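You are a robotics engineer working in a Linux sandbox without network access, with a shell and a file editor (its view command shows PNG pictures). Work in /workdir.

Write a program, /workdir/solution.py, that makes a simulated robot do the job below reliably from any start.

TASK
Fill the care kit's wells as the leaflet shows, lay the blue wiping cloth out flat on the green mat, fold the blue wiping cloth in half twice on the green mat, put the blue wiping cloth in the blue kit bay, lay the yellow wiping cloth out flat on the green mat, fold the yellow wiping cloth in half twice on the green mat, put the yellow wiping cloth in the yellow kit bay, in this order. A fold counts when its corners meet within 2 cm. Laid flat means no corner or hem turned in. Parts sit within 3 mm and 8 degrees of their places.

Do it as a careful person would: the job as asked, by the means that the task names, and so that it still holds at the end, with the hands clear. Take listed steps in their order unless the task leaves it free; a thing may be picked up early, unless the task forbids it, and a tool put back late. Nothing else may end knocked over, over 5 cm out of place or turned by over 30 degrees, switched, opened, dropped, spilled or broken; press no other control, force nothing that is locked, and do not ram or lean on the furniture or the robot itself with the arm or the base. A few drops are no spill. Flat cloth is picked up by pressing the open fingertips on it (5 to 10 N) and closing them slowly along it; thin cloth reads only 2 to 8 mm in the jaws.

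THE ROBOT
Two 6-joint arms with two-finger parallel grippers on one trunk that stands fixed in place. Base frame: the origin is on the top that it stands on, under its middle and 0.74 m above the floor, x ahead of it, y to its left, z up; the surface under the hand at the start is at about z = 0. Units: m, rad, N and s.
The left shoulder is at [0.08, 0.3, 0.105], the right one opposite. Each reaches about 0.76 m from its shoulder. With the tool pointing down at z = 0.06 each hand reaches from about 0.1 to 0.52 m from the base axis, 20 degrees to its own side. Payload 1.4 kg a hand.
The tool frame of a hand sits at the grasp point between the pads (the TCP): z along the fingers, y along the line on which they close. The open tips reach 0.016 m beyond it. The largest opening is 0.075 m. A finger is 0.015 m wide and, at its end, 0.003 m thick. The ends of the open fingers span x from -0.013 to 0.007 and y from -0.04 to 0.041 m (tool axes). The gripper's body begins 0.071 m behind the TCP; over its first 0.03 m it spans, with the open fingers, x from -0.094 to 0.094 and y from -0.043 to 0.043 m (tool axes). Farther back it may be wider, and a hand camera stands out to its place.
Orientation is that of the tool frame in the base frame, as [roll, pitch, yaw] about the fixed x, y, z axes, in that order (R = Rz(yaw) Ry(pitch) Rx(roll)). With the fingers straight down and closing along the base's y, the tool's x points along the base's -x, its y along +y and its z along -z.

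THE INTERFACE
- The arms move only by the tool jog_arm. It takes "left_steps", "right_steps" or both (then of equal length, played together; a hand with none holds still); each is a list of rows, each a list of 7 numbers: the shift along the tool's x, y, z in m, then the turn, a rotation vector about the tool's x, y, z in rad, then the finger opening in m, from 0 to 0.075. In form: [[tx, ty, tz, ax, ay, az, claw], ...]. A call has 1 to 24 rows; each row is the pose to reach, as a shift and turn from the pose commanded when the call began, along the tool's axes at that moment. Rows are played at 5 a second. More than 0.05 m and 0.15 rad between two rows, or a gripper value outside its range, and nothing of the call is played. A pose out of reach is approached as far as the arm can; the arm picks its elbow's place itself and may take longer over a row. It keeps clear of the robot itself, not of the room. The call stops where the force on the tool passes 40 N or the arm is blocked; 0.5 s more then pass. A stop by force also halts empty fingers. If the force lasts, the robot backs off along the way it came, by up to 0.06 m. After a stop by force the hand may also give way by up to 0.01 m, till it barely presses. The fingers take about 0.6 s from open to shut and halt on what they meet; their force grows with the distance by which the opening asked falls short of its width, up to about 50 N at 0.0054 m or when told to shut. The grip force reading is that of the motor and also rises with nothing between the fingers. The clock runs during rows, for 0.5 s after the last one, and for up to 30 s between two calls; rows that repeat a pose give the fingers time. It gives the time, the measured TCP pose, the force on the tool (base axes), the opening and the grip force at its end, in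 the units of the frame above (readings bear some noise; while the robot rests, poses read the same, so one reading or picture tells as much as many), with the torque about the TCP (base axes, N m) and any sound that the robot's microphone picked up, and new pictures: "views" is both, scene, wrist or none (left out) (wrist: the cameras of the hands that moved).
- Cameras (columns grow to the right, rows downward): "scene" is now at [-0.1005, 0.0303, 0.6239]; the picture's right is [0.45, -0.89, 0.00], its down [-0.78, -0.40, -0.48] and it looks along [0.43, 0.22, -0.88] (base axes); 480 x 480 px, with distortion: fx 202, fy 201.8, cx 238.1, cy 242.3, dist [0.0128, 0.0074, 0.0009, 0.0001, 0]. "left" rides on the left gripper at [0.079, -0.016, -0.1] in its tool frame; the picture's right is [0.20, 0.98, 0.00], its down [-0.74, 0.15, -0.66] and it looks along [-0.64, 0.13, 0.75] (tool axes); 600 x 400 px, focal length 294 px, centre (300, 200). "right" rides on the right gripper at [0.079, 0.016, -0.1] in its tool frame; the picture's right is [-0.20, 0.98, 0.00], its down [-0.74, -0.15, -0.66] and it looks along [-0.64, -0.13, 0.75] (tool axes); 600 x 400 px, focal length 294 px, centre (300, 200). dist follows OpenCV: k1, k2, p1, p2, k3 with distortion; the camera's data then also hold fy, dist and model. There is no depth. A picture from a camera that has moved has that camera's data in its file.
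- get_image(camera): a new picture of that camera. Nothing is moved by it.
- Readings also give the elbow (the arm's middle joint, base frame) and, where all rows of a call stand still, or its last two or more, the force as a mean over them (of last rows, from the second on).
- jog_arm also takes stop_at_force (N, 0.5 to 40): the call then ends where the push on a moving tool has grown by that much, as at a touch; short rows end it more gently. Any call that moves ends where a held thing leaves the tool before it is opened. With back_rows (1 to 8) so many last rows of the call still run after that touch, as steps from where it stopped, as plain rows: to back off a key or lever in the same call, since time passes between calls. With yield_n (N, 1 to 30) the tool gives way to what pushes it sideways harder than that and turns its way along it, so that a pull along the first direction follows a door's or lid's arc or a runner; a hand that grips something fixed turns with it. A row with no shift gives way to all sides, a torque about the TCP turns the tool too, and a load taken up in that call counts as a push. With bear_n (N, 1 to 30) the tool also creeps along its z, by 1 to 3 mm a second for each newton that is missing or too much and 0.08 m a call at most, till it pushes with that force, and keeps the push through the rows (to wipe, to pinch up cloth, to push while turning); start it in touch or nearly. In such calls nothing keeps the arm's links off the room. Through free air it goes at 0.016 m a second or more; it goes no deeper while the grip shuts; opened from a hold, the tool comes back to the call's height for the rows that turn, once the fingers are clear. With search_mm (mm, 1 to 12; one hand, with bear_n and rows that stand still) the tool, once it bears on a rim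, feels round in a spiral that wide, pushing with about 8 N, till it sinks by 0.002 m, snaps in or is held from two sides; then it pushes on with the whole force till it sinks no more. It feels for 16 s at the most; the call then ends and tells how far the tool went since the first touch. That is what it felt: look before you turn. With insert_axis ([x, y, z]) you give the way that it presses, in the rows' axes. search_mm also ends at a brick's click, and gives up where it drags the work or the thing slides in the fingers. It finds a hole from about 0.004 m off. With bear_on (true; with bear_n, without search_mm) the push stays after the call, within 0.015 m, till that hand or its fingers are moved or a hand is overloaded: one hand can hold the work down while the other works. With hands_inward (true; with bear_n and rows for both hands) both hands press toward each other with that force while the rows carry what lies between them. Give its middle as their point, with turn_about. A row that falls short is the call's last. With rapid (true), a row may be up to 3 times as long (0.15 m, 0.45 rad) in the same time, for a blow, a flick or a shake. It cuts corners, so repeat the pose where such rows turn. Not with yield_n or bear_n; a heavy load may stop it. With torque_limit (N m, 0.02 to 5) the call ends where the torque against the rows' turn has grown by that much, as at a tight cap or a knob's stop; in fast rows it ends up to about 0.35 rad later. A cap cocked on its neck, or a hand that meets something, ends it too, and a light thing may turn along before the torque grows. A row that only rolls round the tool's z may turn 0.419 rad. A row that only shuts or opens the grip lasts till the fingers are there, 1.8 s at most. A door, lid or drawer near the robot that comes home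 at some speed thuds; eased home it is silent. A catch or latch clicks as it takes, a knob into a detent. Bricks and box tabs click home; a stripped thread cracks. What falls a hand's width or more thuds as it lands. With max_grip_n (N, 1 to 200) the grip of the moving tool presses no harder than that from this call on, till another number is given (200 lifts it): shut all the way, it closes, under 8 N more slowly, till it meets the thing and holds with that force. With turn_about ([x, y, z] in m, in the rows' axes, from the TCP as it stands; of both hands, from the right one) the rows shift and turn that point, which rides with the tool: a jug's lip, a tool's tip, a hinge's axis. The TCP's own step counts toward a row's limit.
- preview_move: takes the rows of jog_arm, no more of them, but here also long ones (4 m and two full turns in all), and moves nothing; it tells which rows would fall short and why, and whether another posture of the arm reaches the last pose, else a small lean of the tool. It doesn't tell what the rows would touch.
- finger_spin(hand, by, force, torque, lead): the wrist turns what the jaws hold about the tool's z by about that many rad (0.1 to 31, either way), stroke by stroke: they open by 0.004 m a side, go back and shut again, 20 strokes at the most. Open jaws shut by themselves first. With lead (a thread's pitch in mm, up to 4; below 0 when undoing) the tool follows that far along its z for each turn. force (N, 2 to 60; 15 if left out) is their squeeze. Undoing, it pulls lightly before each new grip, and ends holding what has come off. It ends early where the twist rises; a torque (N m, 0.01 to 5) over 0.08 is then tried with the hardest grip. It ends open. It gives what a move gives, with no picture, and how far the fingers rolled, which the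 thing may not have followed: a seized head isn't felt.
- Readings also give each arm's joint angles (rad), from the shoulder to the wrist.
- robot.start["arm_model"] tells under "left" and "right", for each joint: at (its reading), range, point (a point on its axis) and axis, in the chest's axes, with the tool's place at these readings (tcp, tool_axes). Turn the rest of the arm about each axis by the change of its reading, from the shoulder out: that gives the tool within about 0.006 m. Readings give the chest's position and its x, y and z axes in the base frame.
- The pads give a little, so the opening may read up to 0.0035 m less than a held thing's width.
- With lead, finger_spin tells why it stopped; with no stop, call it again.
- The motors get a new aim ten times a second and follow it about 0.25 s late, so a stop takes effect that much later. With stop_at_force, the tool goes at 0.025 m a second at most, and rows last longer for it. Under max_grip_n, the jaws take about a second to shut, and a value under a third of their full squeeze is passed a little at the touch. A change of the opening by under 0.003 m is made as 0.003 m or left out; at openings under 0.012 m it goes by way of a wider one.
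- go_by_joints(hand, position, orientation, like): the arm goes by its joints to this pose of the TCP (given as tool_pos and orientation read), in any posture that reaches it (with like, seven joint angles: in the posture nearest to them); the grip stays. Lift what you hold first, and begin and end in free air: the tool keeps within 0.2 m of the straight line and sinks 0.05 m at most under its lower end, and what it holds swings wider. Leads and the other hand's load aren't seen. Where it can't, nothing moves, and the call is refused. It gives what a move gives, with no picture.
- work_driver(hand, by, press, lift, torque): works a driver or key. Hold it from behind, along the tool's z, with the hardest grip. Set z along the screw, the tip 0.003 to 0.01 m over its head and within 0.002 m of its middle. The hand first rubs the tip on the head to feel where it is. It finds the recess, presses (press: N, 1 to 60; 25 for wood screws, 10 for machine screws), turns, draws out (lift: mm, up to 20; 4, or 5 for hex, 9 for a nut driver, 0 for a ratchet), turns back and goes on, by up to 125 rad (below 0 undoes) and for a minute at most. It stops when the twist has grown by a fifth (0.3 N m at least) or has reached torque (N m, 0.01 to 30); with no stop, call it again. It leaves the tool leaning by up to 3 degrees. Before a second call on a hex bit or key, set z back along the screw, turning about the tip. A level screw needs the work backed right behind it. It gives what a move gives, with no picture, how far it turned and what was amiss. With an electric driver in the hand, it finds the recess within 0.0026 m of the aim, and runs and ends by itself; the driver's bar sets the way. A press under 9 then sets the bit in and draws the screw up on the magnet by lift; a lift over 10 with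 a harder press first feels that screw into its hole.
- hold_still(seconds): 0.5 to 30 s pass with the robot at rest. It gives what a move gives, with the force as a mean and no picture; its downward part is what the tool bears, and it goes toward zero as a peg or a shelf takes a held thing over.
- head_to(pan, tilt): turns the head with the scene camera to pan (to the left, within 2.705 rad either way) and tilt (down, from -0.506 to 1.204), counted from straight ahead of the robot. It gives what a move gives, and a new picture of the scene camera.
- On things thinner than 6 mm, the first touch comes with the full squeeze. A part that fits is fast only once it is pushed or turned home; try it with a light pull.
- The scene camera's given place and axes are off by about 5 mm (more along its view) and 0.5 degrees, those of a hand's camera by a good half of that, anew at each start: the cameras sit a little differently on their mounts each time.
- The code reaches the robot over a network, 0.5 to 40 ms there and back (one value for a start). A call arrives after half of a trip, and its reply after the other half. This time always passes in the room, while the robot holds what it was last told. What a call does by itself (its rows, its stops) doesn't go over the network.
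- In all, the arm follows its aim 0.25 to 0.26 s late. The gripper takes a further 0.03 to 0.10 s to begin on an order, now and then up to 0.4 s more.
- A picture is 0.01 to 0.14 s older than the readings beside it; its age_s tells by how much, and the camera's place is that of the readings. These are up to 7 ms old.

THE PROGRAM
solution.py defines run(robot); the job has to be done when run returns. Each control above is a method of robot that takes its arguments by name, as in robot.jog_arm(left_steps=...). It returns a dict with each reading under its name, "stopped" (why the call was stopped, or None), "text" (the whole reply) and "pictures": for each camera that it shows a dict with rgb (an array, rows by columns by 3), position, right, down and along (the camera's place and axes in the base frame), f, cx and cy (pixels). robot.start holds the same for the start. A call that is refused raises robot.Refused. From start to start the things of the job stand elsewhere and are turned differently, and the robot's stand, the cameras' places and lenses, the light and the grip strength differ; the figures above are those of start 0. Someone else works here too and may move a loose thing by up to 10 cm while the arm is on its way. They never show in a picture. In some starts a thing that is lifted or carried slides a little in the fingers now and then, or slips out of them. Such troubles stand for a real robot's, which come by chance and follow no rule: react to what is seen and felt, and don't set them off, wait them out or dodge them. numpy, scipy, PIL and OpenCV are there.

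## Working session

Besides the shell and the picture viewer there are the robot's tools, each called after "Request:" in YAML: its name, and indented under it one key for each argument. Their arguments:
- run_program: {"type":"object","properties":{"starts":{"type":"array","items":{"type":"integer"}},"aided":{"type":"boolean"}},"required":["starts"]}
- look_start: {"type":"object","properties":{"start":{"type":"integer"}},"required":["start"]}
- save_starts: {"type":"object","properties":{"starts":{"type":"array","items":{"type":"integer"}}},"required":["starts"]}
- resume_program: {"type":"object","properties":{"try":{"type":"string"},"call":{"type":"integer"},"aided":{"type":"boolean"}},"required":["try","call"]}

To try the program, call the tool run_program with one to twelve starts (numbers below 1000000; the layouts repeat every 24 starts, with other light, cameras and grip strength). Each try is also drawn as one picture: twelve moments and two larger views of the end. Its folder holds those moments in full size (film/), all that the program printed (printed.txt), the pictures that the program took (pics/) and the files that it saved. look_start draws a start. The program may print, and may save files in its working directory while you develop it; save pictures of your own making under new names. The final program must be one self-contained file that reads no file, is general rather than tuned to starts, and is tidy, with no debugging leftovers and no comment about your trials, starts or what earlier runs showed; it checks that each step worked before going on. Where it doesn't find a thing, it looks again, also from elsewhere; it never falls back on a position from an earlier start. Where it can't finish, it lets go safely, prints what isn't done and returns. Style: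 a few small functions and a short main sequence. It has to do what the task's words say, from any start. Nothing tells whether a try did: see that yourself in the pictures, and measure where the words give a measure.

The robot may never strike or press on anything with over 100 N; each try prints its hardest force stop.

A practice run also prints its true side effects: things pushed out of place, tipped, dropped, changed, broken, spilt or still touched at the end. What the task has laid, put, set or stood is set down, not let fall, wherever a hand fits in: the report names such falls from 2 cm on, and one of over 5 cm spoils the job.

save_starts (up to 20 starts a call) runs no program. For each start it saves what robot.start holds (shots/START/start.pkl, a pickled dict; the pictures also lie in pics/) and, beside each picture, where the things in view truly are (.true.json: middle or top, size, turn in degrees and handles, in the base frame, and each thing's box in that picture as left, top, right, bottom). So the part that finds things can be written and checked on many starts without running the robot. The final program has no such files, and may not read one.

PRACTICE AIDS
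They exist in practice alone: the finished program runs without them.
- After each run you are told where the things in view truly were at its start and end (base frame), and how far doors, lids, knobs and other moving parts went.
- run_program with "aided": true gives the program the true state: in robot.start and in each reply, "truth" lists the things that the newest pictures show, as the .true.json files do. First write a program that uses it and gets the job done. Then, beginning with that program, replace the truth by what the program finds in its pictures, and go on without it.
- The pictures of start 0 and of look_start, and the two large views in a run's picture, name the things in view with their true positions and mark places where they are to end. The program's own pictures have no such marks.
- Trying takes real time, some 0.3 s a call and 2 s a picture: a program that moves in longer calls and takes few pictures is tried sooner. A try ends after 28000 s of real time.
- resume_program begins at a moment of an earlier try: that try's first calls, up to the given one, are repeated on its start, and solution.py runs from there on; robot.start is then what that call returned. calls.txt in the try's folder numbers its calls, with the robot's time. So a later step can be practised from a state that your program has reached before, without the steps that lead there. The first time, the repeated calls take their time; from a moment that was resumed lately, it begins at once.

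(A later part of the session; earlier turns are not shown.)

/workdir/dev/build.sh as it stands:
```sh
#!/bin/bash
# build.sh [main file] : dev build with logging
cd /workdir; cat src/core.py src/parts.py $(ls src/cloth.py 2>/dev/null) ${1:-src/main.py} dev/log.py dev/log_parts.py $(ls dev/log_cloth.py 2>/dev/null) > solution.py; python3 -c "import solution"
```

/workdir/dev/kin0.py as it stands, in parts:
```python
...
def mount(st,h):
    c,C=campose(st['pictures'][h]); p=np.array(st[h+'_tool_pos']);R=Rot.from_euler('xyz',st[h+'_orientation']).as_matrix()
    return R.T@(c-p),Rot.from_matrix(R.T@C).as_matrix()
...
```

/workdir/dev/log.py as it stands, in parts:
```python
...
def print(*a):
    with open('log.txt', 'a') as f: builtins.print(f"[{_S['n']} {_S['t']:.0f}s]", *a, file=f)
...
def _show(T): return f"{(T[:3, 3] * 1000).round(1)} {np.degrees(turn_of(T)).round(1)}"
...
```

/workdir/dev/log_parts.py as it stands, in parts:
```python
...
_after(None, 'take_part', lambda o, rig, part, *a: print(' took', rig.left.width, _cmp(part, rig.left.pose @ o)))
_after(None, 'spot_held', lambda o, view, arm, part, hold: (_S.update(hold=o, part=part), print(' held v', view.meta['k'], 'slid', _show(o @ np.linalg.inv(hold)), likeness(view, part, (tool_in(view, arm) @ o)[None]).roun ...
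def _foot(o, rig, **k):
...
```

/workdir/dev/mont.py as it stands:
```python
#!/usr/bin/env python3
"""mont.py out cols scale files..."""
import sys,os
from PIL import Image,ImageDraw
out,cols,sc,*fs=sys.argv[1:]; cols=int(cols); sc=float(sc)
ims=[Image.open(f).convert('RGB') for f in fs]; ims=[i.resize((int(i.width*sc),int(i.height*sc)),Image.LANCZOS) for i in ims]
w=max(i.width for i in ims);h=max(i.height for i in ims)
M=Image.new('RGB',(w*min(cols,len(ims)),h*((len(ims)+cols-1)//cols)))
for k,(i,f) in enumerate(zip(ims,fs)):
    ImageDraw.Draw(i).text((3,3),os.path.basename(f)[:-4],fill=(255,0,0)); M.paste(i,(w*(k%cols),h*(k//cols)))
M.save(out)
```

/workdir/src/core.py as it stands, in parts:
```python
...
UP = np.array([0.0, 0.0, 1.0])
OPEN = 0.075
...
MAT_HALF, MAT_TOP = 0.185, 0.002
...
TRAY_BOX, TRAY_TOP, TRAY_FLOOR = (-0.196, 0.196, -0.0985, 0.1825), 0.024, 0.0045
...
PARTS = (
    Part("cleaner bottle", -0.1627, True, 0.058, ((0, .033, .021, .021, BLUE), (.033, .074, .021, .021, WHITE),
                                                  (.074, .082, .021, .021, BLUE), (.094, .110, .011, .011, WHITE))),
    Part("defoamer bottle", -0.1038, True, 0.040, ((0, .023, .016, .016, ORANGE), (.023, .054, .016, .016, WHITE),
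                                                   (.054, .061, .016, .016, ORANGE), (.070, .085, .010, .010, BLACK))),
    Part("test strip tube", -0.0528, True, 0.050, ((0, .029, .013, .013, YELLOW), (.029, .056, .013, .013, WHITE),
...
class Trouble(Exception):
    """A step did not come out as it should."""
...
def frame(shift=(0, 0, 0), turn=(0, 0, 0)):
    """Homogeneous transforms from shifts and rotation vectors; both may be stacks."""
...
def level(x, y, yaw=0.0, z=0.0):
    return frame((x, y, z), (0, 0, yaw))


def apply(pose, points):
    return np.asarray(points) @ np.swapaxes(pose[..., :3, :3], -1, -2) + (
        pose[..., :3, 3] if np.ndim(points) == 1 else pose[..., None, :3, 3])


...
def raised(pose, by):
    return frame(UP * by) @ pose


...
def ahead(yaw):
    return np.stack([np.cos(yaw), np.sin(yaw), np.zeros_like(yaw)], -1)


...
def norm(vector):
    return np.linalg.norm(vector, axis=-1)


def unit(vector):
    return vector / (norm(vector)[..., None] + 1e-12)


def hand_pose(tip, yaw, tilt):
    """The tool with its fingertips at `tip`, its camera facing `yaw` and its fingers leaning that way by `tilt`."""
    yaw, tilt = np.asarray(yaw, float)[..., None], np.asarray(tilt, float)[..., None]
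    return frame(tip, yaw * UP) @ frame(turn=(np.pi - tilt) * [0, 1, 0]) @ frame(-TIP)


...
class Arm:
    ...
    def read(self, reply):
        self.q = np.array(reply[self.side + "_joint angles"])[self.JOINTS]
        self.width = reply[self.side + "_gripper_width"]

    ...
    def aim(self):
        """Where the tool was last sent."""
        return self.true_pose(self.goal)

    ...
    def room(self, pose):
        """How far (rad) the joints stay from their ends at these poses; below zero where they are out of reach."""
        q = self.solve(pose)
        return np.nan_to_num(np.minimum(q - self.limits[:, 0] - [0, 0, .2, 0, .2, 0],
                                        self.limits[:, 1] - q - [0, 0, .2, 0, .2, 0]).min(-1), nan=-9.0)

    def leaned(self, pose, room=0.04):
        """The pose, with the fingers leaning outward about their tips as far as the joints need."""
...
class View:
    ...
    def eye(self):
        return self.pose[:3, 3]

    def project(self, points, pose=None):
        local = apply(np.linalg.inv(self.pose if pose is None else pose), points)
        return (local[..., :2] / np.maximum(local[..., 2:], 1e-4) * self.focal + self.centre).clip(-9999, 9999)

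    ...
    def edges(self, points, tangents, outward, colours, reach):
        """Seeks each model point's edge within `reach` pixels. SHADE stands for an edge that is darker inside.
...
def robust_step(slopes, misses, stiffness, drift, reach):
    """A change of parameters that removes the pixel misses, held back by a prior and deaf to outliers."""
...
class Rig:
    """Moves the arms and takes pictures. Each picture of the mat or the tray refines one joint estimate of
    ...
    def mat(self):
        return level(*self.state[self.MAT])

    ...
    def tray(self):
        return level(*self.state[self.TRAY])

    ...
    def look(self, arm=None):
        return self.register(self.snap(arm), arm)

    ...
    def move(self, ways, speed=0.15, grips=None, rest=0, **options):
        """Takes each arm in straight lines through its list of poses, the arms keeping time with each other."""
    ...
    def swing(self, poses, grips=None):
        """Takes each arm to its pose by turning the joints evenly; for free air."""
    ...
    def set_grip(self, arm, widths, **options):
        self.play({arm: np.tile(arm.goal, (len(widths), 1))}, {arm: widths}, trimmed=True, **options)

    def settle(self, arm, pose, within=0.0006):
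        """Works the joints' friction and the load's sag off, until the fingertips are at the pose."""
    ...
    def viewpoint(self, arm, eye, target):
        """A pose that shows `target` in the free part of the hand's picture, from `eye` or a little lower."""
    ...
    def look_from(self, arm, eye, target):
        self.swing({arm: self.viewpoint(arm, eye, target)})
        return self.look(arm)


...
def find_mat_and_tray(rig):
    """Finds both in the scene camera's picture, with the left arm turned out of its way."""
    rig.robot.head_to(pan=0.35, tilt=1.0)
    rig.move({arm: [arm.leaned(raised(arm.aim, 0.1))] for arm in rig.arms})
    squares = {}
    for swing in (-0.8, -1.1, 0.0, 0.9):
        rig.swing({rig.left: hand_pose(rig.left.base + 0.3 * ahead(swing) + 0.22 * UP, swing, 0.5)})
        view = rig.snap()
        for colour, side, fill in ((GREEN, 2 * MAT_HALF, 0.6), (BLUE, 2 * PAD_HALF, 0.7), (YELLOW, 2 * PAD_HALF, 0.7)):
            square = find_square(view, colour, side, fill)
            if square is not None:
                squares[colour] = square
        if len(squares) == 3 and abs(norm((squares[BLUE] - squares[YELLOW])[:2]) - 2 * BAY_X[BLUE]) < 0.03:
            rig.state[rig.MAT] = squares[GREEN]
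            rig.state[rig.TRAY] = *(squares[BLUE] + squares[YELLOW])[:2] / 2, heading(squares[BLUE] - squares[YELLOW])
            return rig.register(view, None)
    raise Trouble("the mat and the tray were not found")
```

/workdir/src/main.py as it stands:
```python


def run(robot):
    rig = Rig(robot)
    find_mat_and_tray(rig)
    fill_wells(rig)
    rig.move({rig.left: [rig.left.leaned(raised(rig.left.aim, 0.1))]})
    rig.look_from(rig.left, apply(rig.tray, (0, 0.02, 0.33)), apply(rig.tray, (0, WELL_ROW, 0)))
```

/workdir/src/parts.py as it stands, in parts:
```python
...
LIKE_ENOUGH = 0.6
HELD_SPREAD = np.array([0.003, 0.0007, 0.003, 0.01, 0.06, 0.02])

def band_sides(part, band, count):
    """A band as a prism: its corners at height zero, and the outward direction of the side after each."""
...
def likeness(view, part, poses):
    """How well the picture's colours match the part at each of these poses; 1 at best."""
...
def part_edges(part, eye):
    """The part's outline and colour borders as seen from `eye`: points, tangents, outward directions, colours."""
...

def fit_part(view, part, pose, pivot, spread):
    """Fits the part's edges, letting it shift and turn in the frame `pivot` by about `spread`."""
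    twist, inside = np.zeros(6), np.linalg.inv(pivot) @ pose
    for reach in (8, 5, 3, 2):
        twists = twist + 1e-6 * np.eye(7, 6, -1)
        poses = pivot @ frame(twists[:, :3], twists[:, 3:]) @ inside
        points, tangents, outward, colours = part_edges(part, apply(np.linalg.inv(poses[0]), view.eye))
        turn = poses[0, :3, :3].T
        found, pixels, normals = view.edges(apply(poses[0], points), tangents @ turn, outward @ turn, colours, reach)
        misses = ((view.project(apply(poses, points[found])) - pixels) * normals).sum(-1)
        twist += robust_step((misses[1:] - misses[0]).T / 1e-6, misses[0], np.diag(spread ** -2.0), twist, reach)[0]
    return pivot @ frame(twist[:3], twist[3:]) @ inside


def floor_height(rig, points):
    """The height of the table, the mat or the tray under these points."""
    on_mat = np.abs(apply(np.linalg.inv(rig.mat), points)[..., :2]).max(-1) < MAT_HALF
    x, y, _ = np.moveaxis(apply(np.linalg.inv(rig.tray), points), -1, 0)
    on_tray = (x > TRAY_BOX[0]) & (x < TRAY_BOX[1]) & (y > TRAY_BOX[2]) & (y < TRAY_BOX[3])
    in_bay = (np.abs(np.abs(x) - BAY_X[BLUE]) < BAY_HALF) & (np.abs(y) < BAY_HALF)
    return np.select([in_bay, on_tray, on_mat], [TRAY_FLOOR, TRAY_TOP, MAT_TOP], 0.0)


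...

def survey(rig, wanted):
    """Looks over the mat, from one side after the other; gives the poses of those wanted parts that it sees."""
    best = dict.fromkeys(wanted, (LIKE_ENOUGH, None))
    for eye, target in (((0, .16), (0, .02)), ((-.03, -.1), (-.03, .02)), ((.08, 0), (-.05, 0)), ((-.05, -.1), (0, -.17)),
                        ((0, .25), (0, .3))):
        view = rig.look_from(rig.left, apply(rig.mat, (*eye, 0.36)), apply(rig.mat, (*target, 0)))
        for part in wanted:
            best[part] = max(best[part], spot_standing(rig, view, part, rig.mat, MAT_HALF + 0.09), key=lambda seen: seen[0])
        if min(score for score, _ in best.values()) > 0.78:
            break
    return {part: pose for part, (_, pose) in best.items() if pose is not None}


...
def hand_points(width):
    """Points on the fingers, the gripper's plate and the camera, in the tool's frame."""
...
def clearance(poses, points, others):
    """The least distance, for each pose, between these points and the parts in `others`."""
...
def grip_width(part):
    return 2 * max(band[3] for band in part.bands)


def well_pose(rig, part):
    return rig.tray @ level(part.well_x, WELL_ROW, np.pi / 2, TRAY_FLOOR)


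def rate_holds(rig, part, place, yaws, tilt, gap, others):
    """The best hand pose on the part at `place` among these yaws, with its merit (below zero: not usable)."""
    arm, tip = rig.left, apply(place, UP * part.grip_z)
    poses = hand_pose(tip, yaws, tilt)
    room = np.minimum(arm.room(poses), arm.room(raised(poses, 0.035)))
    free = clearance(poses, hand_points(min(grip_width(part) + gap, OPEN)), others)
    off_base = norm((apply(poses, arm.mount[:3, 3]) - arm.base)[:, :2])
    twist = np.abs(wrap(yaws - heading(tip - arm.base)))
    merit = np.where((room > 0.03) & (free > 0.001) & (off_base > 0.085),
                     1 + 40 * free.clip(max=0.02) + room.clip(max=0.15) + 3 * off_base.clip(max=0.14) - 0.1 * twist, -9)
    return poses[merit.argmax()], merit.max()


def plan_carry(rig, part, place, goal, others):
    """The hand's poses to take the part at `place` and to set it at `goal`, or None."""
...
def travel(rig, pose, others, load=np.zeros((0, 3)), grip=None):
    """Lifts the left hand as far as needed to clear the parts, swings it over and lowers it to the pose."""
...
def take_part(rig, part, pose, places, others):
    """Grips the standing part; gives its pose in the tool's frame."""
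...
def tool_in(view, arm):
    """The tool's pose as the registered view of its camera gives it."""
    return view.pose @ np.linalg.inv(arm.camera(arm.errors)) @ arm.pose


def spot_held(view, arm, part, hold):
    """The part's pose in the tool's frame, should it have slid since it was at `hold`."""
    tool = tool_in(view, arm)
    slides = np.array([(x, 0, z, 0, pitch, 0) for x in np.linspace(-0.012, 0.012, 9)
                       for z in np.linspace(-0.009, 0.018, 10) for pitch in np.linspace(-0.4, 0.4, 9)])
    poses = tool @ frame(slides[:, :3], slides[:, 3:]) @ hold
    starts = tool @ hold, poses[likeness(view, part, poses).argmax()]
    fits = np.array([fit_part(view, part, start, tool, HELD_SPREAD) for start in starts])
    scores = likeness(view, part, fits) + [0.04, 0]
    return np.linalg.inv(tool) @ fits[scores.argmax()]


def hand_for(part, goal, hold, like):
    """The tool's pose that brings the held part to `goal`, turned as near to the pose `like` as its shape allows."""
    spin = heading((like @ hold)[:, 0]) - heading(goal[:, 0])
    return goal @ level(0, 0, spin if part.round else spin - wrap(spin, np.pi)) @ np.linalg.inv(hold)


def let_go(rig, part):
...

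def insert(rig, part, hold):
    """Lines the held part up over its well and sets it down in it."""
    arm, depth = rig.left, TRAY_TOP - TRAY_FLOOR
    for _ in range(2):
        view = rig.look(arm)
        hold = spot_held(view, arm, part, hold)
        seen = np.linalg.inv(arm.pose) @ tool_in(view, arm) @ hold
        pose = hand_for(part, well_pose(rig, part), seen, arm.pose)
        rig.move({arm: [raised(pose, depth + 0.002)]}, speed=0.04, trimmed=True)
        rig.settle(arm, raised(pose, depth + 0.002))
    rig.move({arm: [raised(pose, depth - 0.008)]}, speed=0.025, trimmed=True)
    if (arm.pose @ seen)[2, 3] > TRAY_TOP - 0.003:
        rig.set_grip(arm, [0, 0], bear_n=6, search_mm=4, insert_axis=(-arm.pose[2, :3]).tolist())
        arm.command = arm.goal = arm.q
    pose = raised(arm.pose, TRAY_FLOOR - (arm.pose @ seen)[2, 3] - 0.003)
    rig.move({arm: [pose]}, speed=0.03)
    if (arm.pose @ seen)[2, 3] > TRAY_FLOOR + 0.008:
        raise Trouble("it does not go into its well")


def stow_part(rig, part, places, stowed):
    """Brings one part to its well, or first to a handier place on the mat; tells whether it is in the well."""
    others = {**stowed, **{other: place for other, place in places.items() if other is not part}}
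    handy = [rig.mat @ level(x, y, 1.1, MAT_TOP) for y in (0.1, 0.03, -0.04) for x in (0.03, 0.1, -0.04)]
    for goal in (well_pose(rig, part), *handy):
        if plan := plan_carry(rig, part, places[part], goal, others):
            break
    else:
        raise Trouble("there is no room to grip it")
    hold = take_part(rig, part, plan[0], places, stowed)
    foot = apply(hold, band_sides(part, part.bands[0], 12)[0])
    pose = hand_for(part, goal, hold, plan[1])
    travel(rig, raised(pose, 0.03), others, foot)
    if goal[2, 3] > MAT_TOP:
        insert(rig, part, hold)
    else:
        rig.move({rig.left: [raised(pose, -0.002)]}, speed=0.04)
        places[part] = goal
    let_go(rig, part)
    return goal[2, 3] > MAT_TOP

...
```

View /workdir/tmp/a.png

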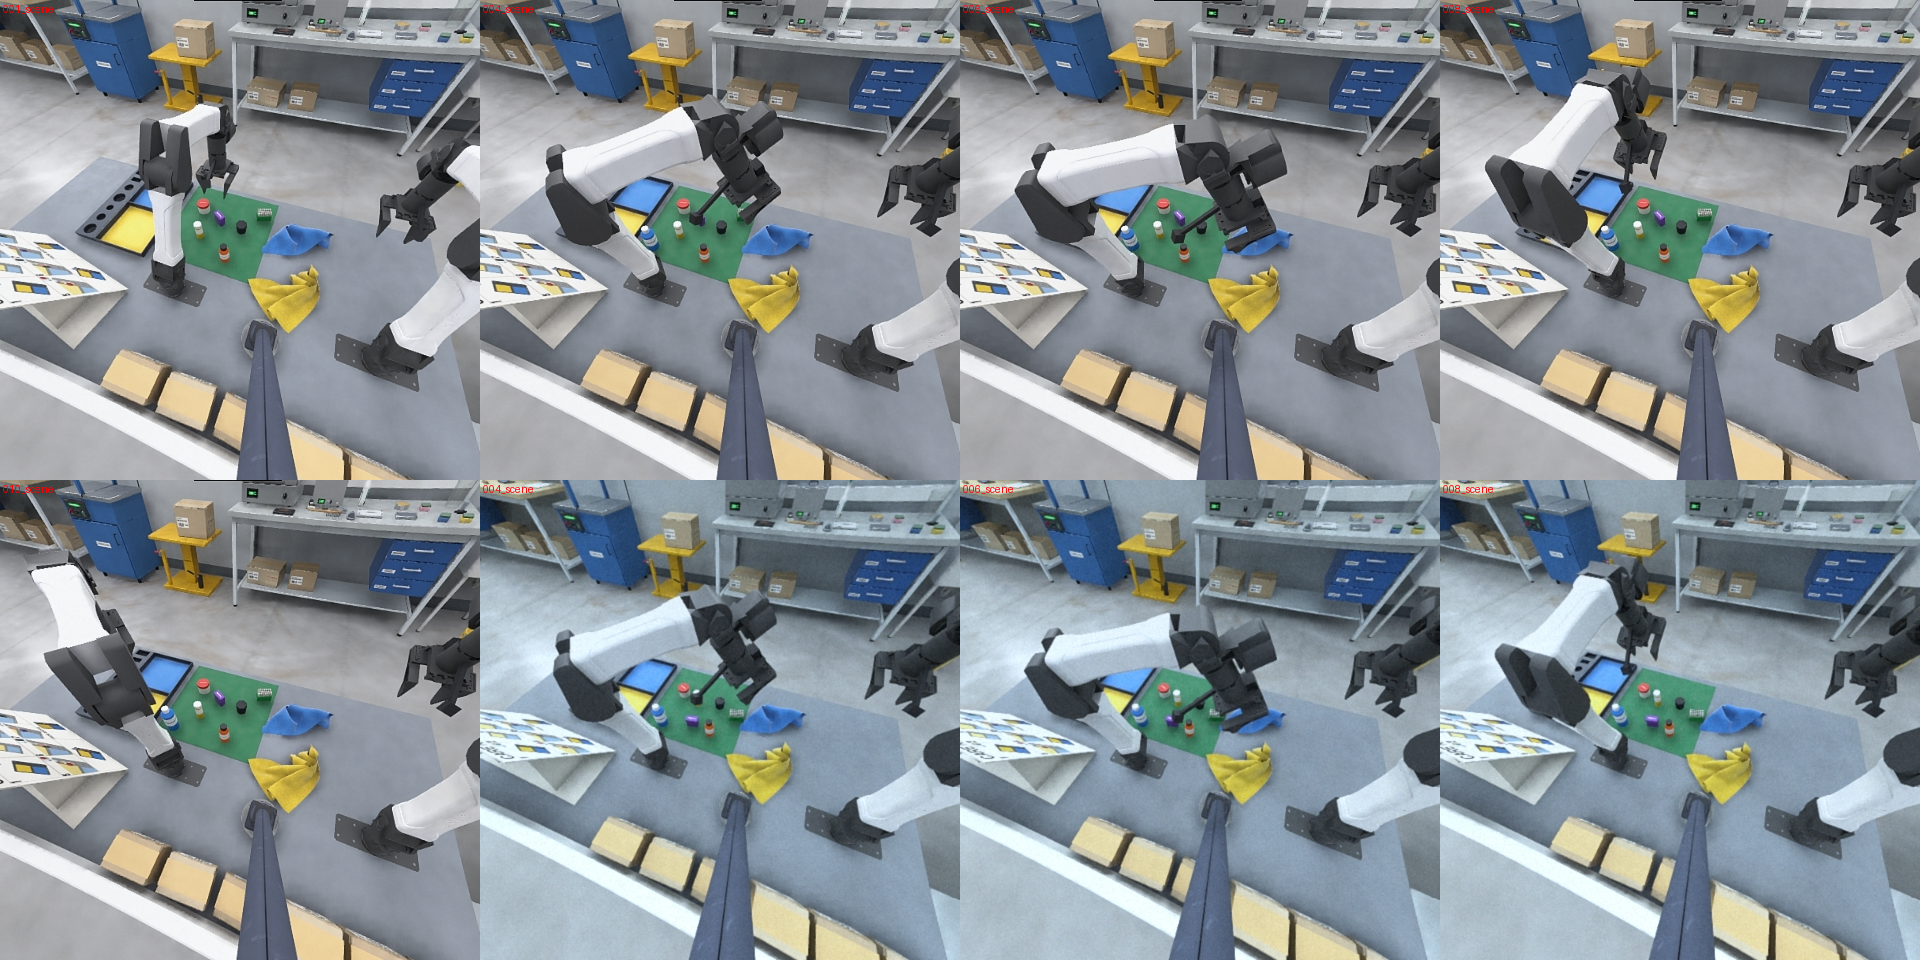

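```bash
cd /workdir && python3 - <<'E'
s=open('src/core.py').read()
s=s.replace("for swing in (-0.8, -1.1, 0.0, 0.9):","for swing in (-0.7, 0.9, -0.95, 0.5):").replace("0.3 * ahead(swing) + 0.22 * UP, swing, 0.5)","0.48 * ahead(swing) + 0.2 * UP, swing, 0.65)")
open('src/core.py','w').write(s)
E
dev/build.sh
```

```text
(no output)
```

Request:
run_program:
  starts: [2]
  aided: true

```text
start 2: the program ran to its end; ended at 90 s after 74 calls; force stops 0; side effects: none; picture: runs/008_start2/film.png
truly, at the start (base frame, m): cleaner bottle middle [0.204, 0.364, 0.057], turned 71.0 degrees; defoamer bottle middle [0.223, 0.172, 0.045], turned 60.0 degrees; test strip tube middle [0.339, 0.27, 0.039], turned 78.0 degrees; grease pot middle [0.37, 0.348, 0.024], turned 75.0 degrees; drain stopper middle [0.359, 0.182, 0.022], turned 93.0 degrees; fuse case middle [0.237, 0.248, 0.025], turned 101.0 degrees; hand brush middle [0.324, 0.1, 0.024], turned 107.0 degrees; wiping cloth middle [0.378, -0.049, 0.019], its own corners [[0.423, -0.158, 0.024], [0.366, -0.081, 0.001], [0.276, 0.072, 0.003], [0.41, -0.138, 0.039]], 25% lying open; green mat top [0.335, 0.25, 0.002], turned 90.0 degrees; blue kit bay top [0.412, 0.555, 0.004], turned 90.0 degrees; wiping cloth middle [0.166, -0.065, 0.016], its own corners [[0.281, -0.098, 0.003], [0.185, -0.076, 0.001], [0.16, 0.085, 0.011], [0.046, -0.073, 0.003]], 30% lying open; yellow kit bay top [0.218, 0.555, 0.004], turned 90.0 degrees; care kit tray middle [0.315, 0.597, 0.012], turned 90.0 degrees
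truly, at the end (base frame, m): cleaner bottle middle [0.152, 0.697, 0.059], turned 80.0 degrees; defoamer bottle middle [0.243, 0.687, 0.04], turned 75.0 degrees; test strip tube middle [0.339, 0.27, 0.039], turned 78.0 degrees; grease pot middle [0.37, 0.348, 0.024], turned 75.0 degrees; drain stopper middle [0.359, 0.182, 0.022], turned 93.0 degrees; fuse case middle [0.237, 0.248, 0.025], turned 101.0 degrees; hand brush middle [0.324, 0.1, 0.024], turned 107.0 degrees; wiping cloth middle [0.378, -0.049, 0.019], its own corners [[0.423, -0.158, 0.024], [0.366, -0.081, 0.001], [0.276, 0.072, 0.003], [0.41, -0.138, 0.039]], 25% lying open; green mat top [0.335, 0.25, 0.002], turned 90.0 degrees; blue kit bay top [0.412, 0.555, 0.004], turned 90.0 degrees; wiping cloth middle [0.166, -0.065, 0.016], its own corners [[0.281, -0.098, 0.003], [0.185, -0.076, 0.001], [0.16, 0.085, 0.011], [0.046, -0.073, 0.003]], 30% lying open; yellow kit bay top [0.218, 0.555, 0.004], turned 90.0 degrees; care kit tray middle [0.315, 0.597, 0.012], turned 90.0 degrees; leaflet middle [-0.049, 0.674, 0.133], turned 88.0 degrees
, part, places[part], goal, others):
                                     ~~~~~~^^^^^^
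KeyError: Part(name='defoamer bottle', well_x=-0.1038, round=True, grip_z=0.04, bands=((0, 0.023, 0.016, 0.016, 5), (0.023, 0.054, 0.016, 0.016, 3), (0.054, 0.061, 0.016, 0.016, 5), (0.07, 0.085, 0.01, 0.01, 2)))
```

```bash
cd /workdir; cat runs/008_start2/log.txt | cut -c1-260 | head -150
```

```text
[8 13s] survey missing []
[8 13s] PLAN cleaner bottle [0.2087 0.3644] [((70.0), (8.0)), ((80.0), (8.0))]
[14 22s]  took 0.0412 vs truth [ 0.2  1.4 -0.2] tilt 0.6/0
[16 26s]  held v 5 slid [ 2.1 -0.5 -3. ] [-0.1 -0.6  0.2] [0.92] vs truth [ 0.2 -1.7  3.2] tilt 0.4/1
[17 27s]     foot [-1.4 -1.5 20.9] [0.4 0.4] [0.6, 1.9, -0.1] 0.0412
[18 28s]     foot [-0.3 -0.2 18.5] [0.  0.1] [-0.9, -4.3, -2.6] 0.0412
[19 29s]     foot [ 0.3 -0.3 20.4] [0.  0.1] [-0.7, -1.3, -2.1] 0.0412
[20 30s]     foot [-0.2 -0.4 21.6] [0.  0.1] [0.3, -0.7, -2.2] 0.0412
[21 30s]  held v 6 slid [ 0.9 -0.1 -0.8] [-0.3 -0.4  0.1] [0.93] vs truth [-0.1 -2.3  4. ] tilt 0.3/2
[22 30s]     foot [-0.3  0.5 25.4] [ 0.1 -0.3] [0.1, -1.4, -1.2] 0.0412
[23 31s]     foot [-0.2  1.4 23. ] [ 0.  -0.4] [-0.1, 0.3, -1.0] 0.0412
[24 32s]     foot [ 0.2 -0.7 20.3] [-0.2  0.4] [0.2, 0.0, -1.6] 0.0412
[25 32s]     foot [-0.6 -0.2 18.3] [-0.2  0.4] [-0.6, -4.1, -2.1] 0.0412
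[26 33s]     foot [ 0.2  0.4 21.3] [-0.2  0.1] [1.2, 3.0, -0.6] 0.0412
[27 34s]     foot [ 0.1  0.1 21.1] [-0.1  0.2] [0.3, 1.5, -1.4] 0.0412
[28 34s]     foot [-0.3 -0.1 21.3] [0.1 0.2] [-0.1, 0.3, -1.9] 0.0412
[29 35s]     foot [-1.  -1.2 11. ] [0.2 0.5] [-0.5, 1.4, -0.8] 0.0412
[30 36s]     foot [-0.4 -1.2  3.9] [0.1 0.4] [1.1, 3.8, 5.0] 0.0412
[31 37s]     foot [-0.3 -1.2  4.5] [0.1 0.4] [-1.1, -2.6, -0.7] 0.0412
[32 38s]     foot [-0.4 -0.6  5.1] [-0.   0.2] [0.6, 0.2, 1.1] 0.0491
[33 40s]     foot [ 0.   1.  70.9] [-0.3 -1.3] [-1.1, -1.6, -3.0] 0.0491
[33 40s] PLAN defoamer bottle [0.2273 0.1724] [((-40.0), (0.0)), ((-20.0), (0.0))]
[40 51s]  took 0.0304 vs truth [ 0.5  0.1 -0.4] tilt 0.8/0
[43 58s]  held v 9 slid [-8.3  0.3 11.5] [-0.2  4.8 -0.1] [0.95] vs truth [  7.6  -2.  -12.1] tilt 4.8/0
[44 59s]     foot [-1.1 -1.  19.4] [0.4 0.2] [2.7, 3.9, 0.3] 0.0304
[45 60s]     foot [ 0.5 -1.3 20.4] [-0.2  0.4] [-2.1, -3.9, -2.6] 0.0304
[46 61s]     foot [ 1.  -0.5 20.7] [0.  0.1] [-2.5, -3.8, -2.1] 0.0304
[47 61s]     foot [-0.1  1.1 21.6] [-0.  -0.1] [-0.3, -0.3, -0.3] 0.0304
[48 62s]     foot [-0.5  1.  23.5] [-0.1  0. ] [-1.0, -3.5, -2.8] 0.0304
[49 63s]     foot [-0.3  0.4 21.9] [0.  0.1] [0.3, 0.2, 0.4] 0.0304
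[50 64s]     foot [ 0.8 -0.4 20.4] [0.1 0.1] [0.3, 1.5, 1.3] 0.0304
[51 64s]  held v 10 slid [ 1.4  0.6 -0.5] [-0.1 -1.  -0.3] [0.74] vs truth [  8.3  -2.2 -11.1] tilt 1.1/4
[52 64s]     foot [-0.2 -1.2 18. ] [-0.1  0.5] [0.0, 0.1, -0.4] 0.0304
[53 65s]     foot [-0.8 -0.9 19.5] [0.3 0.3] [-1.2, -0.1, -1.8] 0.0304
[54 66s]     foot [ 1.3  0.  22.8] [ 0.1 -0.1] [-0.1, 0.3, -1.0] 0.0304
[55 66s]     foot [ 0.9  0.9 22.5] [ 0.  -0.2] [0.3, 1.5, -0.8] 0.0304
[56 67s]     foot [-1.1 -1.3 21.3] [ 0.1 -0. ] [-0.4, -0.3, -0.1] 0.0304
[57 68s]     foot [ 0.2 -0.  22.1] [-0.  -0.3] [-0.6, -1.7, -0.5] 0.0304
[58 69s]     foot [-0.   0.7 14.2] [-0.1 -0.3] [-0.2, 1.4, 0.0] 0.0304
[59 70s]     foot [-0.8  1.3  8.6] [-0.1 -0.8] [1.7, 1.9, 7.4] 0.0304
[59 70s] defoamer bottle: it does not go into its well
[60 71s]     foot [-0.3  1.8  9.8] [-0.1 -0.9] [-0.5, -2.1, -1.4] 0.0304
[61 72s]     foot [-0.5  1.6  9.8] [-0.1 -0.9] [-0.3, -0.6, 0.3] 0.0385
[62 73s]     foot [ 1.2  6.  69.4] [-1.6 -4.4] [0.4, -1.0, -1.6] 0.0385
[74 90s] survey missing ['defoamer bottle']
[74 90s] Traceback (most recent call last):
  File "solution.py", line 877, in run
    try: _run(_Tap(robot))
         ~~~~^^^^^^^^^^^^^
  File "solution.py", line 824, in run
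    fill_wells(rig)
    ~~~~~~~~~~^^^^^
  File "solution.py", line 810, in fill_wells
    if stow_part(rig, part, places, stowed):
       ~~~~~~~~~^^^^^^^^^^^^^^^^^^^^^^^^^^^
  File "solution.py", line 788, in stow_part
    if plan := plan_carry(rig, part, places[part], goal, others):
                                     ~~~~~~^^^^^^
KeyError: Part(name='defoamer bottle', well_x=-0.1038, round=True, grip_z=0.04, bands=((0, 0.023, 0.016, 0.016, 5), (0.023, 0.054, 0.016, 0.016, 3), (0.054, 0.061, 0.016, 0.016, 5), (0.07, 0.085, 0.01, 0.01, 2)))

[74 90s] END real 117 cpu 2 pics 16
```

```bash
cd /workdir && ls runs/008_start2/pics | grep png | tr '\n' ' '; dev/mont.py tmp/a.png 3 1 $(ls runs/008_start2/pics/*left.png | sed -n 2,10p)
```

```text
000_left.png 000_right.png 000_scene.png 001_scene.png 004_scene.png 006_scene.png 008_left.png 011_left.png 015_left.png 018_left.png 023_left.png 041_left.png 046_left.png 050_left.png 059_left.png 077_left.png 080_left.png 082_left.png 084_left.png 087_left.png 
```

View /workdir/tmp/a.png

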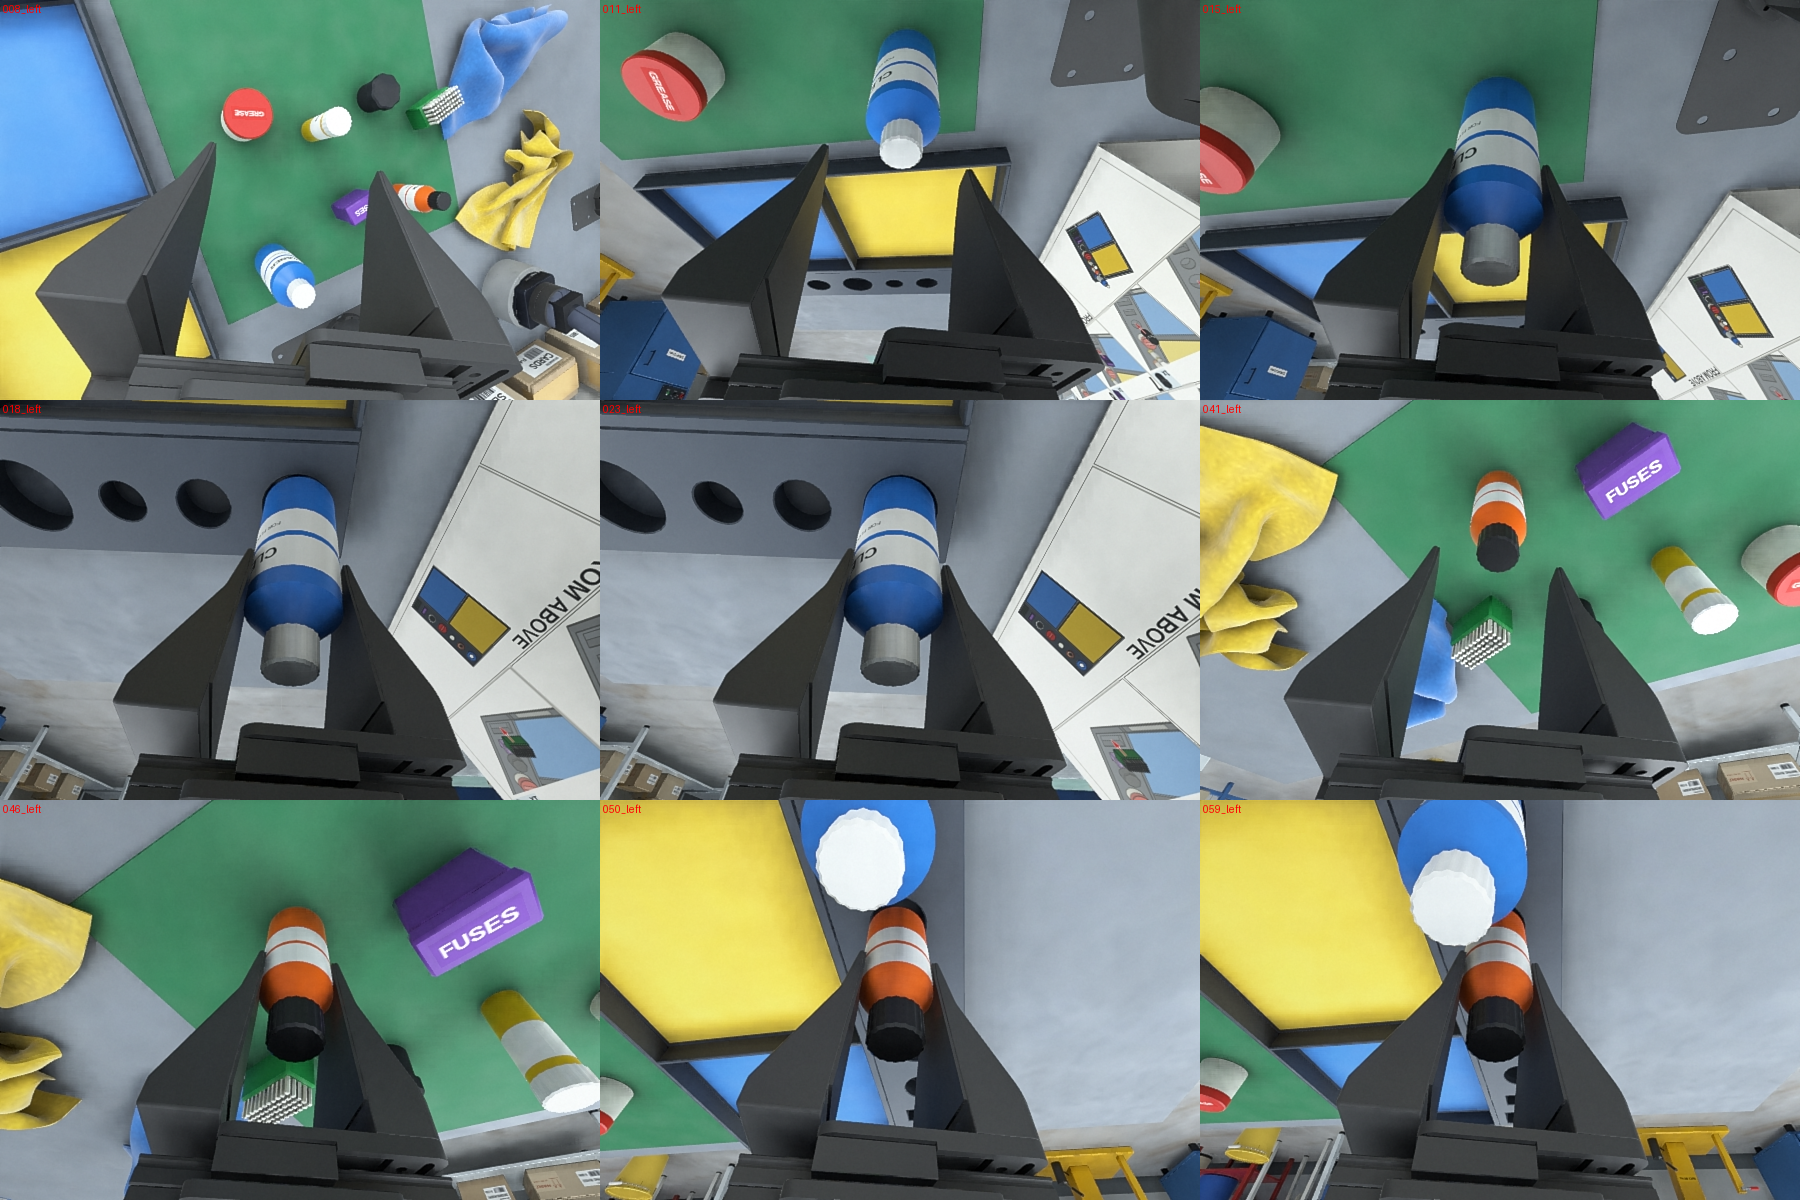

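```bash
cd /workdir && cat > /tmp/t3.py <<'E'
import sys,time,pickle,json
exec(open('src/core.py').read()+open('src/parts.py').read())
np.set_printoptions(suppress=True,linewidth=200,precision=3)
class R: start=pickle.load(open('shots/2/start.pkl','rb'))
rig=Rig(R); d=pickle.load(open('runs/008_start2/dev.pkl','rb')); rig.state[:]=d['states'][74][0]
a=rig.left; print(a.limits.T); print(rig.mat[:2,3],rig.tray[:2,3]); print(a.errors*1000)
for p in PARTS[4:]:
  for yaw in (0,45,90):
    for up in (0,.025,.04):
        tip=apply(well_pose(rig,p),UP*(p.grip_z+up))
        print(p.name,yaw,up,[f"{t}:{a.room(hand_pose(tip,np.radians(yaw),np.radians(t))):.2f}" for t in range(16,60,4)])
E
python3 /tmp/t3.py | tr -d "'"
```

```text
[[-2.583 -1.536  0.035 -1.536  0.035 -2.059]
 [ 3.019  2.059  3.054  1.536  3.107  2.059]]
[0.337 0.251] [0.318 0.555]
[  1.924   2.403   1.254 -21.249   7.461   3.406   0.     18.659   0.584  33.776  17.594  -0.     -0.237  -0.477  -0.381   0.712  -0.525  -0.141  -0.139   0.626  -2.869  -1.619 -18.174  -0.489
   1.356  -0.138  -0.68   -2.261  -0.928  -1.501]
drain stopper 0 0 [16:0.15, 20:0.29, 24:0.40, 28:0.51, 32:0.60, 36:0.69, 40:0.77, 44:0.70, 48:0.64, 52:0.58, 56:0.51]
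drain stopper 0 0.025 [16:-9.00, 20:0.15, 24:0.29, 28:0.40, 32:0.50, 36:0.60, 40:0.69, 44:0.70, 48:0.64, 52:0.58, 56:0.51]
drain stopper 0 0.04 [16:-9.00, 20:0.01, 24:0.21, 28:0.34, 32:0.44, 36:0.54, 40:0.63, 44:0.70, 48:0.64, 52:0.58, 56:0.51]
drain stopper 45 0 [16:0.35, 20:0.53, 24:0.68, 28:0.82, 32:0.96, 36:1.09, 40:1.20, 44:1.10, 48:1.00, 52:0.91, 56:0.83]
drain stopper 45 0.025 [16:0.21, 20:0.42, 24:0.58, 28:0.73, 32:0.87, 36:1.00, 40:1.14, 44:1.15, 48:1.05, 52:0.96, 56:0.88]
drain stopper 45 0.04 [16:0.07, 20:0.35, 24:0.52, 28:0.67, 32:0.81, 36:0.95, 40:1.08, 44:1.19, 48:1.09, 52:1.00, 56:0.91]
drain stopper 90 0 [16:0.23, 20:0.38, 24:0.51, 28:0.63, 32:0.74, 36:0.85, 40:0.84, 44:0.79, 48:0.74, 52:0.68, 56:0.63]
drain stopper 90 0.025 [16:-9.00, 20:0.26, 24:0.40, 28:0.53, 32:0.64, 36:0.76, 40:0.84, 44:0.79, 48:0.74, 52:0.68, 56:0.63]
drain stopper 90 0.04 [16:-9.00, 20:0.17, 24:0.33, 28:0.47, 32:0.59, 36:0.70, 40:0.81, 44:0.79, 48:0.74, 52:0.68, 56:0.63]
fuse case 0 0 [16:-9.00, 20:-9.00, 24:-9.00, 28:0.36, 32:0.50, 36:0.63, 40:0.74, 44:0.75, 48:0.69, 52:0.63, 56:0.57]
fuse case 0 0.025 [16:-9.00, 20:-9.00, 24:-9.00, 28:0.08, 32:0.39, 36:0.53, 40:0.65, 44:0.75, 48:0.69, 52:0.63, 56:0.57]
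fuse case 0 0.04 [16:-9.00, 20:-9.00, 24:-9.00, 28:-9.00, 32:0.29, 36:0.46, 40:0.59, 44:0.71, 48:0.69, 52:0.63, 56:0.57]
fuse case 45 0 [16:-9.00, 20:0.09, 24:0.52, 28:0.70, 32:0.85, 36:1.00, 40:1.15, 44:1.29, 48:1.19, 52:1.09, 56:1.01]
fuse case 45 0.025 [16:-9.00, 20:-9.00, 24:0.38, 28:0.59, 32:0.76, 36:0.91, 40:1.06, 44:1.20, 48:1.24, 52:1.14, 56:1.05]
fuse case 45 0.04 [16:-9.00, 20:-9.00, 24:0.22, 28:0.53, 32:0.70, 36:0.86, 40:1.00, 44:1.14, 48:1.28, 52:1.18, 56:1.08]
fuse case 90 0 [16:-9.00, 20:-9.00, 24:-9.00, 28:0.39, 32:0.54, 36:0.66, 40:0.78, 44:0.75, 48:0.70, 52:0.64, 56:0.59]
fuse case 90 0.025 [16:-9.00, 20:-9.00, 24:-9.00, 28:0.20, 32:0.42, 36:0.56, 40:0.69, 44:0.75, 48:0.69, 52:0.64, 56:0.58]
fuse case 90 0.04 [16:-9.00, 20:-9.00, 24:-9.00, 28:-9.00, 32:0.34, 36:0.50, 40:0.63, 44:0.75, 48:0.69, 52:0.64, 56:0.58]
hand brush 0 0 [16:-9.00, 20:-9.00, 24:-9.00, 28:-9.00, 32:-9.00, 36:0.37, 40:0.58, 44:0.74, 48:0.73, 52:0.68, 56:0.62]
hand brush 0 0.025 [16:-9.00, 20:-9.00, 24:-9.00, 28:-9.00, 32:-9.00, 36:0.05, 40:0.46, 44:0.64, 48:0.73, 52:0.68, 56:0.62]
hand brush 0 0.04 [16:-9.00, 20:-9.00, 24:-9.00, 28:-9.00, 32:-9.00, 36:-9.00, 40:0.35, 44:0.57, 48:0.73, 52:0.68, 56:0.62]
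hand brush 45 0 [16:-9.00, 20:-9.00, 24:-9.00, 28:0.30, 32:0.62, 36:0.82, 40:0.98, 44:1.11, 48:1.23, 52:1.28, 56:1.18]
hand brush 45 0.025 [16:-9.00, 20:-9.00, 24:-9.00, 28:-9.00, 32:0.49, 36:0.73, 40:0.90, 44:1.05, 48:1.18, 52:1.29, 56:1.23]
hand brush 45 0.04 [16:-9.00, 20:-9.00, 24:-9.00, 28:-9.00, 32:0.39, 36:0.66, 40:0.85, 44:1.01, 48:1.14, 52:1.26, 56:1.26]
hand brush 90 0 [16:-9.00, 20:-9.00, 24:-9.00, 28:-9.00, 32:-9.00, 36:0.13, 40:0.45, 44:0.62, 48:0.67, 52:0.61, 56:0.55]
hand brush 90 0.025 [16:-9.00, 20:-9.00, 24:-9.00, 28:-9.00, 32:-9.00, 36:-9.00, 40:0.27, 44:0.51, 48:0.67, 52:0.61, 56:0.55]
hand brush 90 0.04 [16:-9.00, 20:-9.00, 24:-9.00, 28:-9.00, 32:-9.00, 36:-9.00, 40:-9.00, 44:0.42, 48:0.60, 52:0.61, 56:0.55]
```

```bash
cd /workdir && python3 - <<'E'
s=open('src/parts.py').read()
a=s.index('def fit_part'); b=s.index('def floor_height')
s=s[:a]+'''def seek_edges(view, part, pose, reach):
    """The part's edge points, which of them the view shows within `reach` pixels, and where."""
    points, tangents, outward, colours = part_edges(part, apply(np.linalg.inv(pose), view.eye))
    return points, *view.edges(apply(pose, points), tangents @ pose[:3, :3].T, outward @ pose[:3, :3].T, colours, reach)


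def fit_part(view, part, pose, pivot, spread):
    """Fits the part's edges, letting it shift and turn in the frame `pivot` by about `spread`."""
    twist, inside = np.zeros(6), np.linalg.inv(pivot) @ pose
    for reach in (8, 5, 3, 2):
        twists = twist + 1e-6 * np.eye(7, 6, -1)
        poses = pivot @ frame(twists[:, :3], twists[:, 3:]) @ inside
        points, found, pixels, normals = seek_edges(view, part, poses[0], reach)
        misses = ((view.project(apply(poses, points[found])) - pixels) * normals).sum(-1)
        twist += robust_step((misses[1:] - misses[0]).T / 1e-6, misses[0], np.diag(spread ** -2.0), twist, reach)[0]
    return pivot @ frame(twist[:3], twist[3:]) @ inside


'''+s[b:]
s=s.replace("HELD_SPREAD = np.array([0.003, 0.0007, 0.003, 0.01, 0.06, 0.02])","HELD_SPREAD = np.array([0.0006, 0.0005, 0.002, 0.006, 0.03, 0.02])")
s=s.replace('''    room = np.minimum(arm.room(poses), arm.room(raised(poses, 0.035)))
    free = clearance(poses, hand_points(min(grip_width(part) + gap, OPEN)), others)
''','''    room = np.minimum(arm.room(poses), arm.room(raised(poses, 0.03)))
    free = clearance(poses, hand_points(min(grip_width(part) + gap, OPEN)), others)
    sight = clearance(poses, np.linspace(arm.mount[:3, 3], (np.linalg.inv(poses[0]) @ place)[:3, 3]), others)
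''').replace("1 + 40 * free.clip(max=0.02) + room.clip(max=0.15) + 3 * off_base.clip(max=0.14) - 0.1 * twist, -9)",
"""2 + 40 * free.clip(max=0.015) + 20 * sight.clip(max=0.025) + room.clip(max=0.3)
                     + 3 * off_base.clip(max=0.14) - 0.1 * twist, -9)""")
a=s.index('def spot_held'); b=s.index('def hand_for')
s=s[:a]+'''def spot_held(view, arm, part, hold):
    """The part's pose in the tool's frame: `hold`, unless the view shows that it has slid."""
    if abs(arm.width - grip_width(part)) > 0.009:
        raise Trouble("it has slipped out of the fingers")
    tool = tool_in(view, arm)
    starts = [raised(tool, -drop) @ frame(turn=(0, pitch, 0)) @ hold for drop in (0, .005, .01, .015) for pitch in (0, -.15, .15)]
    fits = [fit_part(view, part, start, tool, HELD_SPREAD) for start in starts]
    scores = np.array([seek_edges(view, part, fit, 1)[1].mean() for fit in fits])
    fit = fits[scores.argmax() if scores.max() > scores[0] + 0.1 else 0]
    ends = view.project(apply(np.array([fit, tool @ hold]), [0 * UP, part.bands[-1][1] * UP]))
    return hold if norm(ends[0] - ends[1]).max() < 2.5 else np.linalg.inv(tool) @ fit


'''+s[b:]
a=s.index('def insert')
s=s[:a]+'''def insert(rig, part, hold):
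    """Lines the held part up over its well and sets it down in it; tells whether it went in."""
    arm, depth = rig.left, TRAY_TOP - TRAY_FLOOR
    pose = hand_for(part, well_pose(rig, part), hold, arm.pose)
    rig.move({arm: [raised(pose, depth + 0.002)]}, speed=0.04)
    rig.settle(arm, raised(pose, depth + 0.002))
    rig.move({arm: [raised(pose, depth - 0.008)]}, speed=0.025, trimmed=True)
    if (arm.pose @ hold)[2, 3] > TRAY_TOP - 0.004:
        rig.set_grip(arm, [0, 0], bear_n=6, search_mm=4, insert_axis=(-arm.pose[2, :3]).tolist())
        arm.command = arm.goal = arm.q
    if (arm.pose @ hold)[2, 3] < TRAY_TOP - 0.004:
        rig.move({arm: [raised(arm.pose, TRAY_FLOOR - (arm.pose @ hold)[2, 3] - 0.002)]}, speed=0.03)
    return (arm.pose @ hold)[2, 3] < TRAY_FLOOR + 0.008


def stow_part(rig, part, places, stowed):
    """Brings one part to its well, or first to a handier place on the mat; tells whether it is in the well."""
    arm, others = rig.left, {**stowed, **{other: place for other, place in places.items() if other is not part}}
    if part not in places:
        raise Trouble("it is not to be seen")
    handy = [rig.mat @ level(x, y, 1.1, MAT_TOP) for y in (0.1, 0.03, -0.04) for x in (0.03, 0.1, -0.04)]
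    for goal in (well_pose(rig, part), *handy):
        if plan := plan_carry(rig, part, places[part], goal, others):
            break
    else:
        raise Trouble("there is no room to grip it")
    hold = take_part(rig, part, plan[0], places, stowed)
    foot = apply(hold, band_sides(part, part.bands[0], 12)[0])
    travel(rig, raised(hand_for(part, goal, hold, plan[1]), 0.028), others, foot)
    for _ in range(3):
        hold = spot_held(rig.look(arm), arm, part, hold)
        pose = hand_for(part, goal, hold, plan[1])
        if goal[2, 3] == MAT_TOP:
            rig.move({arm: [raised(pose, -0.002)]}, speed=0.04)
            break
        if insert(rig, part, hold):
            break
        rig.move({arm: [raised(pose, 0.028)]}, speed=0.04)
    let_go(rig, part)
    return goal[2, 3] > MAT_TOP


def fill_wells(rig):
    stowed = {}
    for part in PARTS:
        for attempt in range(4):
            try:
                if stow_part(rig, part, survey(rig, PARTS[len(stowed):]), stowed):
                    break
            except Trouble as trouble:
                print(f"{part.name}: {trouble}")
                let_go(rig, part)
        stowed[part] = well_pose(rig, part)
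'''
s=s.replace('''    best = dict.fromkeys(wanted, (LIKE_ENOUGH, None))
''','''    best = dict.fromkeys(wanted, (LIKE_ENOUGH, None))
    rise(rig, rig.left)
''')
s=s.replace('''def survey(''','''def rise(rig, arm):
    """Draws the hand up and, where it is stretched far out, back."""
    out = (arm.aim[:3, 3] - arm.base) * [1, 1, 0]
    shift = UP * max(0, 0.17 - arm.aim[2, 3]) - unit(out) * max(0, norm(out) - 0.46)
    rig.move({arm: [arm.leaned(frame(share * shift) @ arm.aim, 0.01) for share in (0.33, 0.67, 1)]}, speed=0.2)


def survey(''')
open('src/parts.py','w').write(s)
s=open('src/main.py').read()
s=s.replace("rig.move({rig.left: [rig.left.leaned(raised(rig.left.aim, 0.1))]})","rise(rig, rig.left)")
open('src/main.py','w').write(s)
s=open('src/core.py').read()
s=s.replace("self.swing({arm: self.viewpoint(arm, eye, target)})","self.swing({arm: self.viewpoint(arm, eye, target)}, {arm: OPEN})")
open('src/core.py','w').write(s)
s=open('dev/log_parts.py').read()
s=s.replace("likeness(view, part, (tool_in(view, arm) @ o)[None]).round(2)","seek_edges(view, part, tool_in(view, arm) @ o, 1)[1].mean().round(2), 'shot', _show(np.linalg.inv(arm.pose @ o) @ tool_in(view, arm) @ o)")
open('dev/log_parts.py','w').write(s)
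E
dev/build.sh
```

```text
(no output)
```

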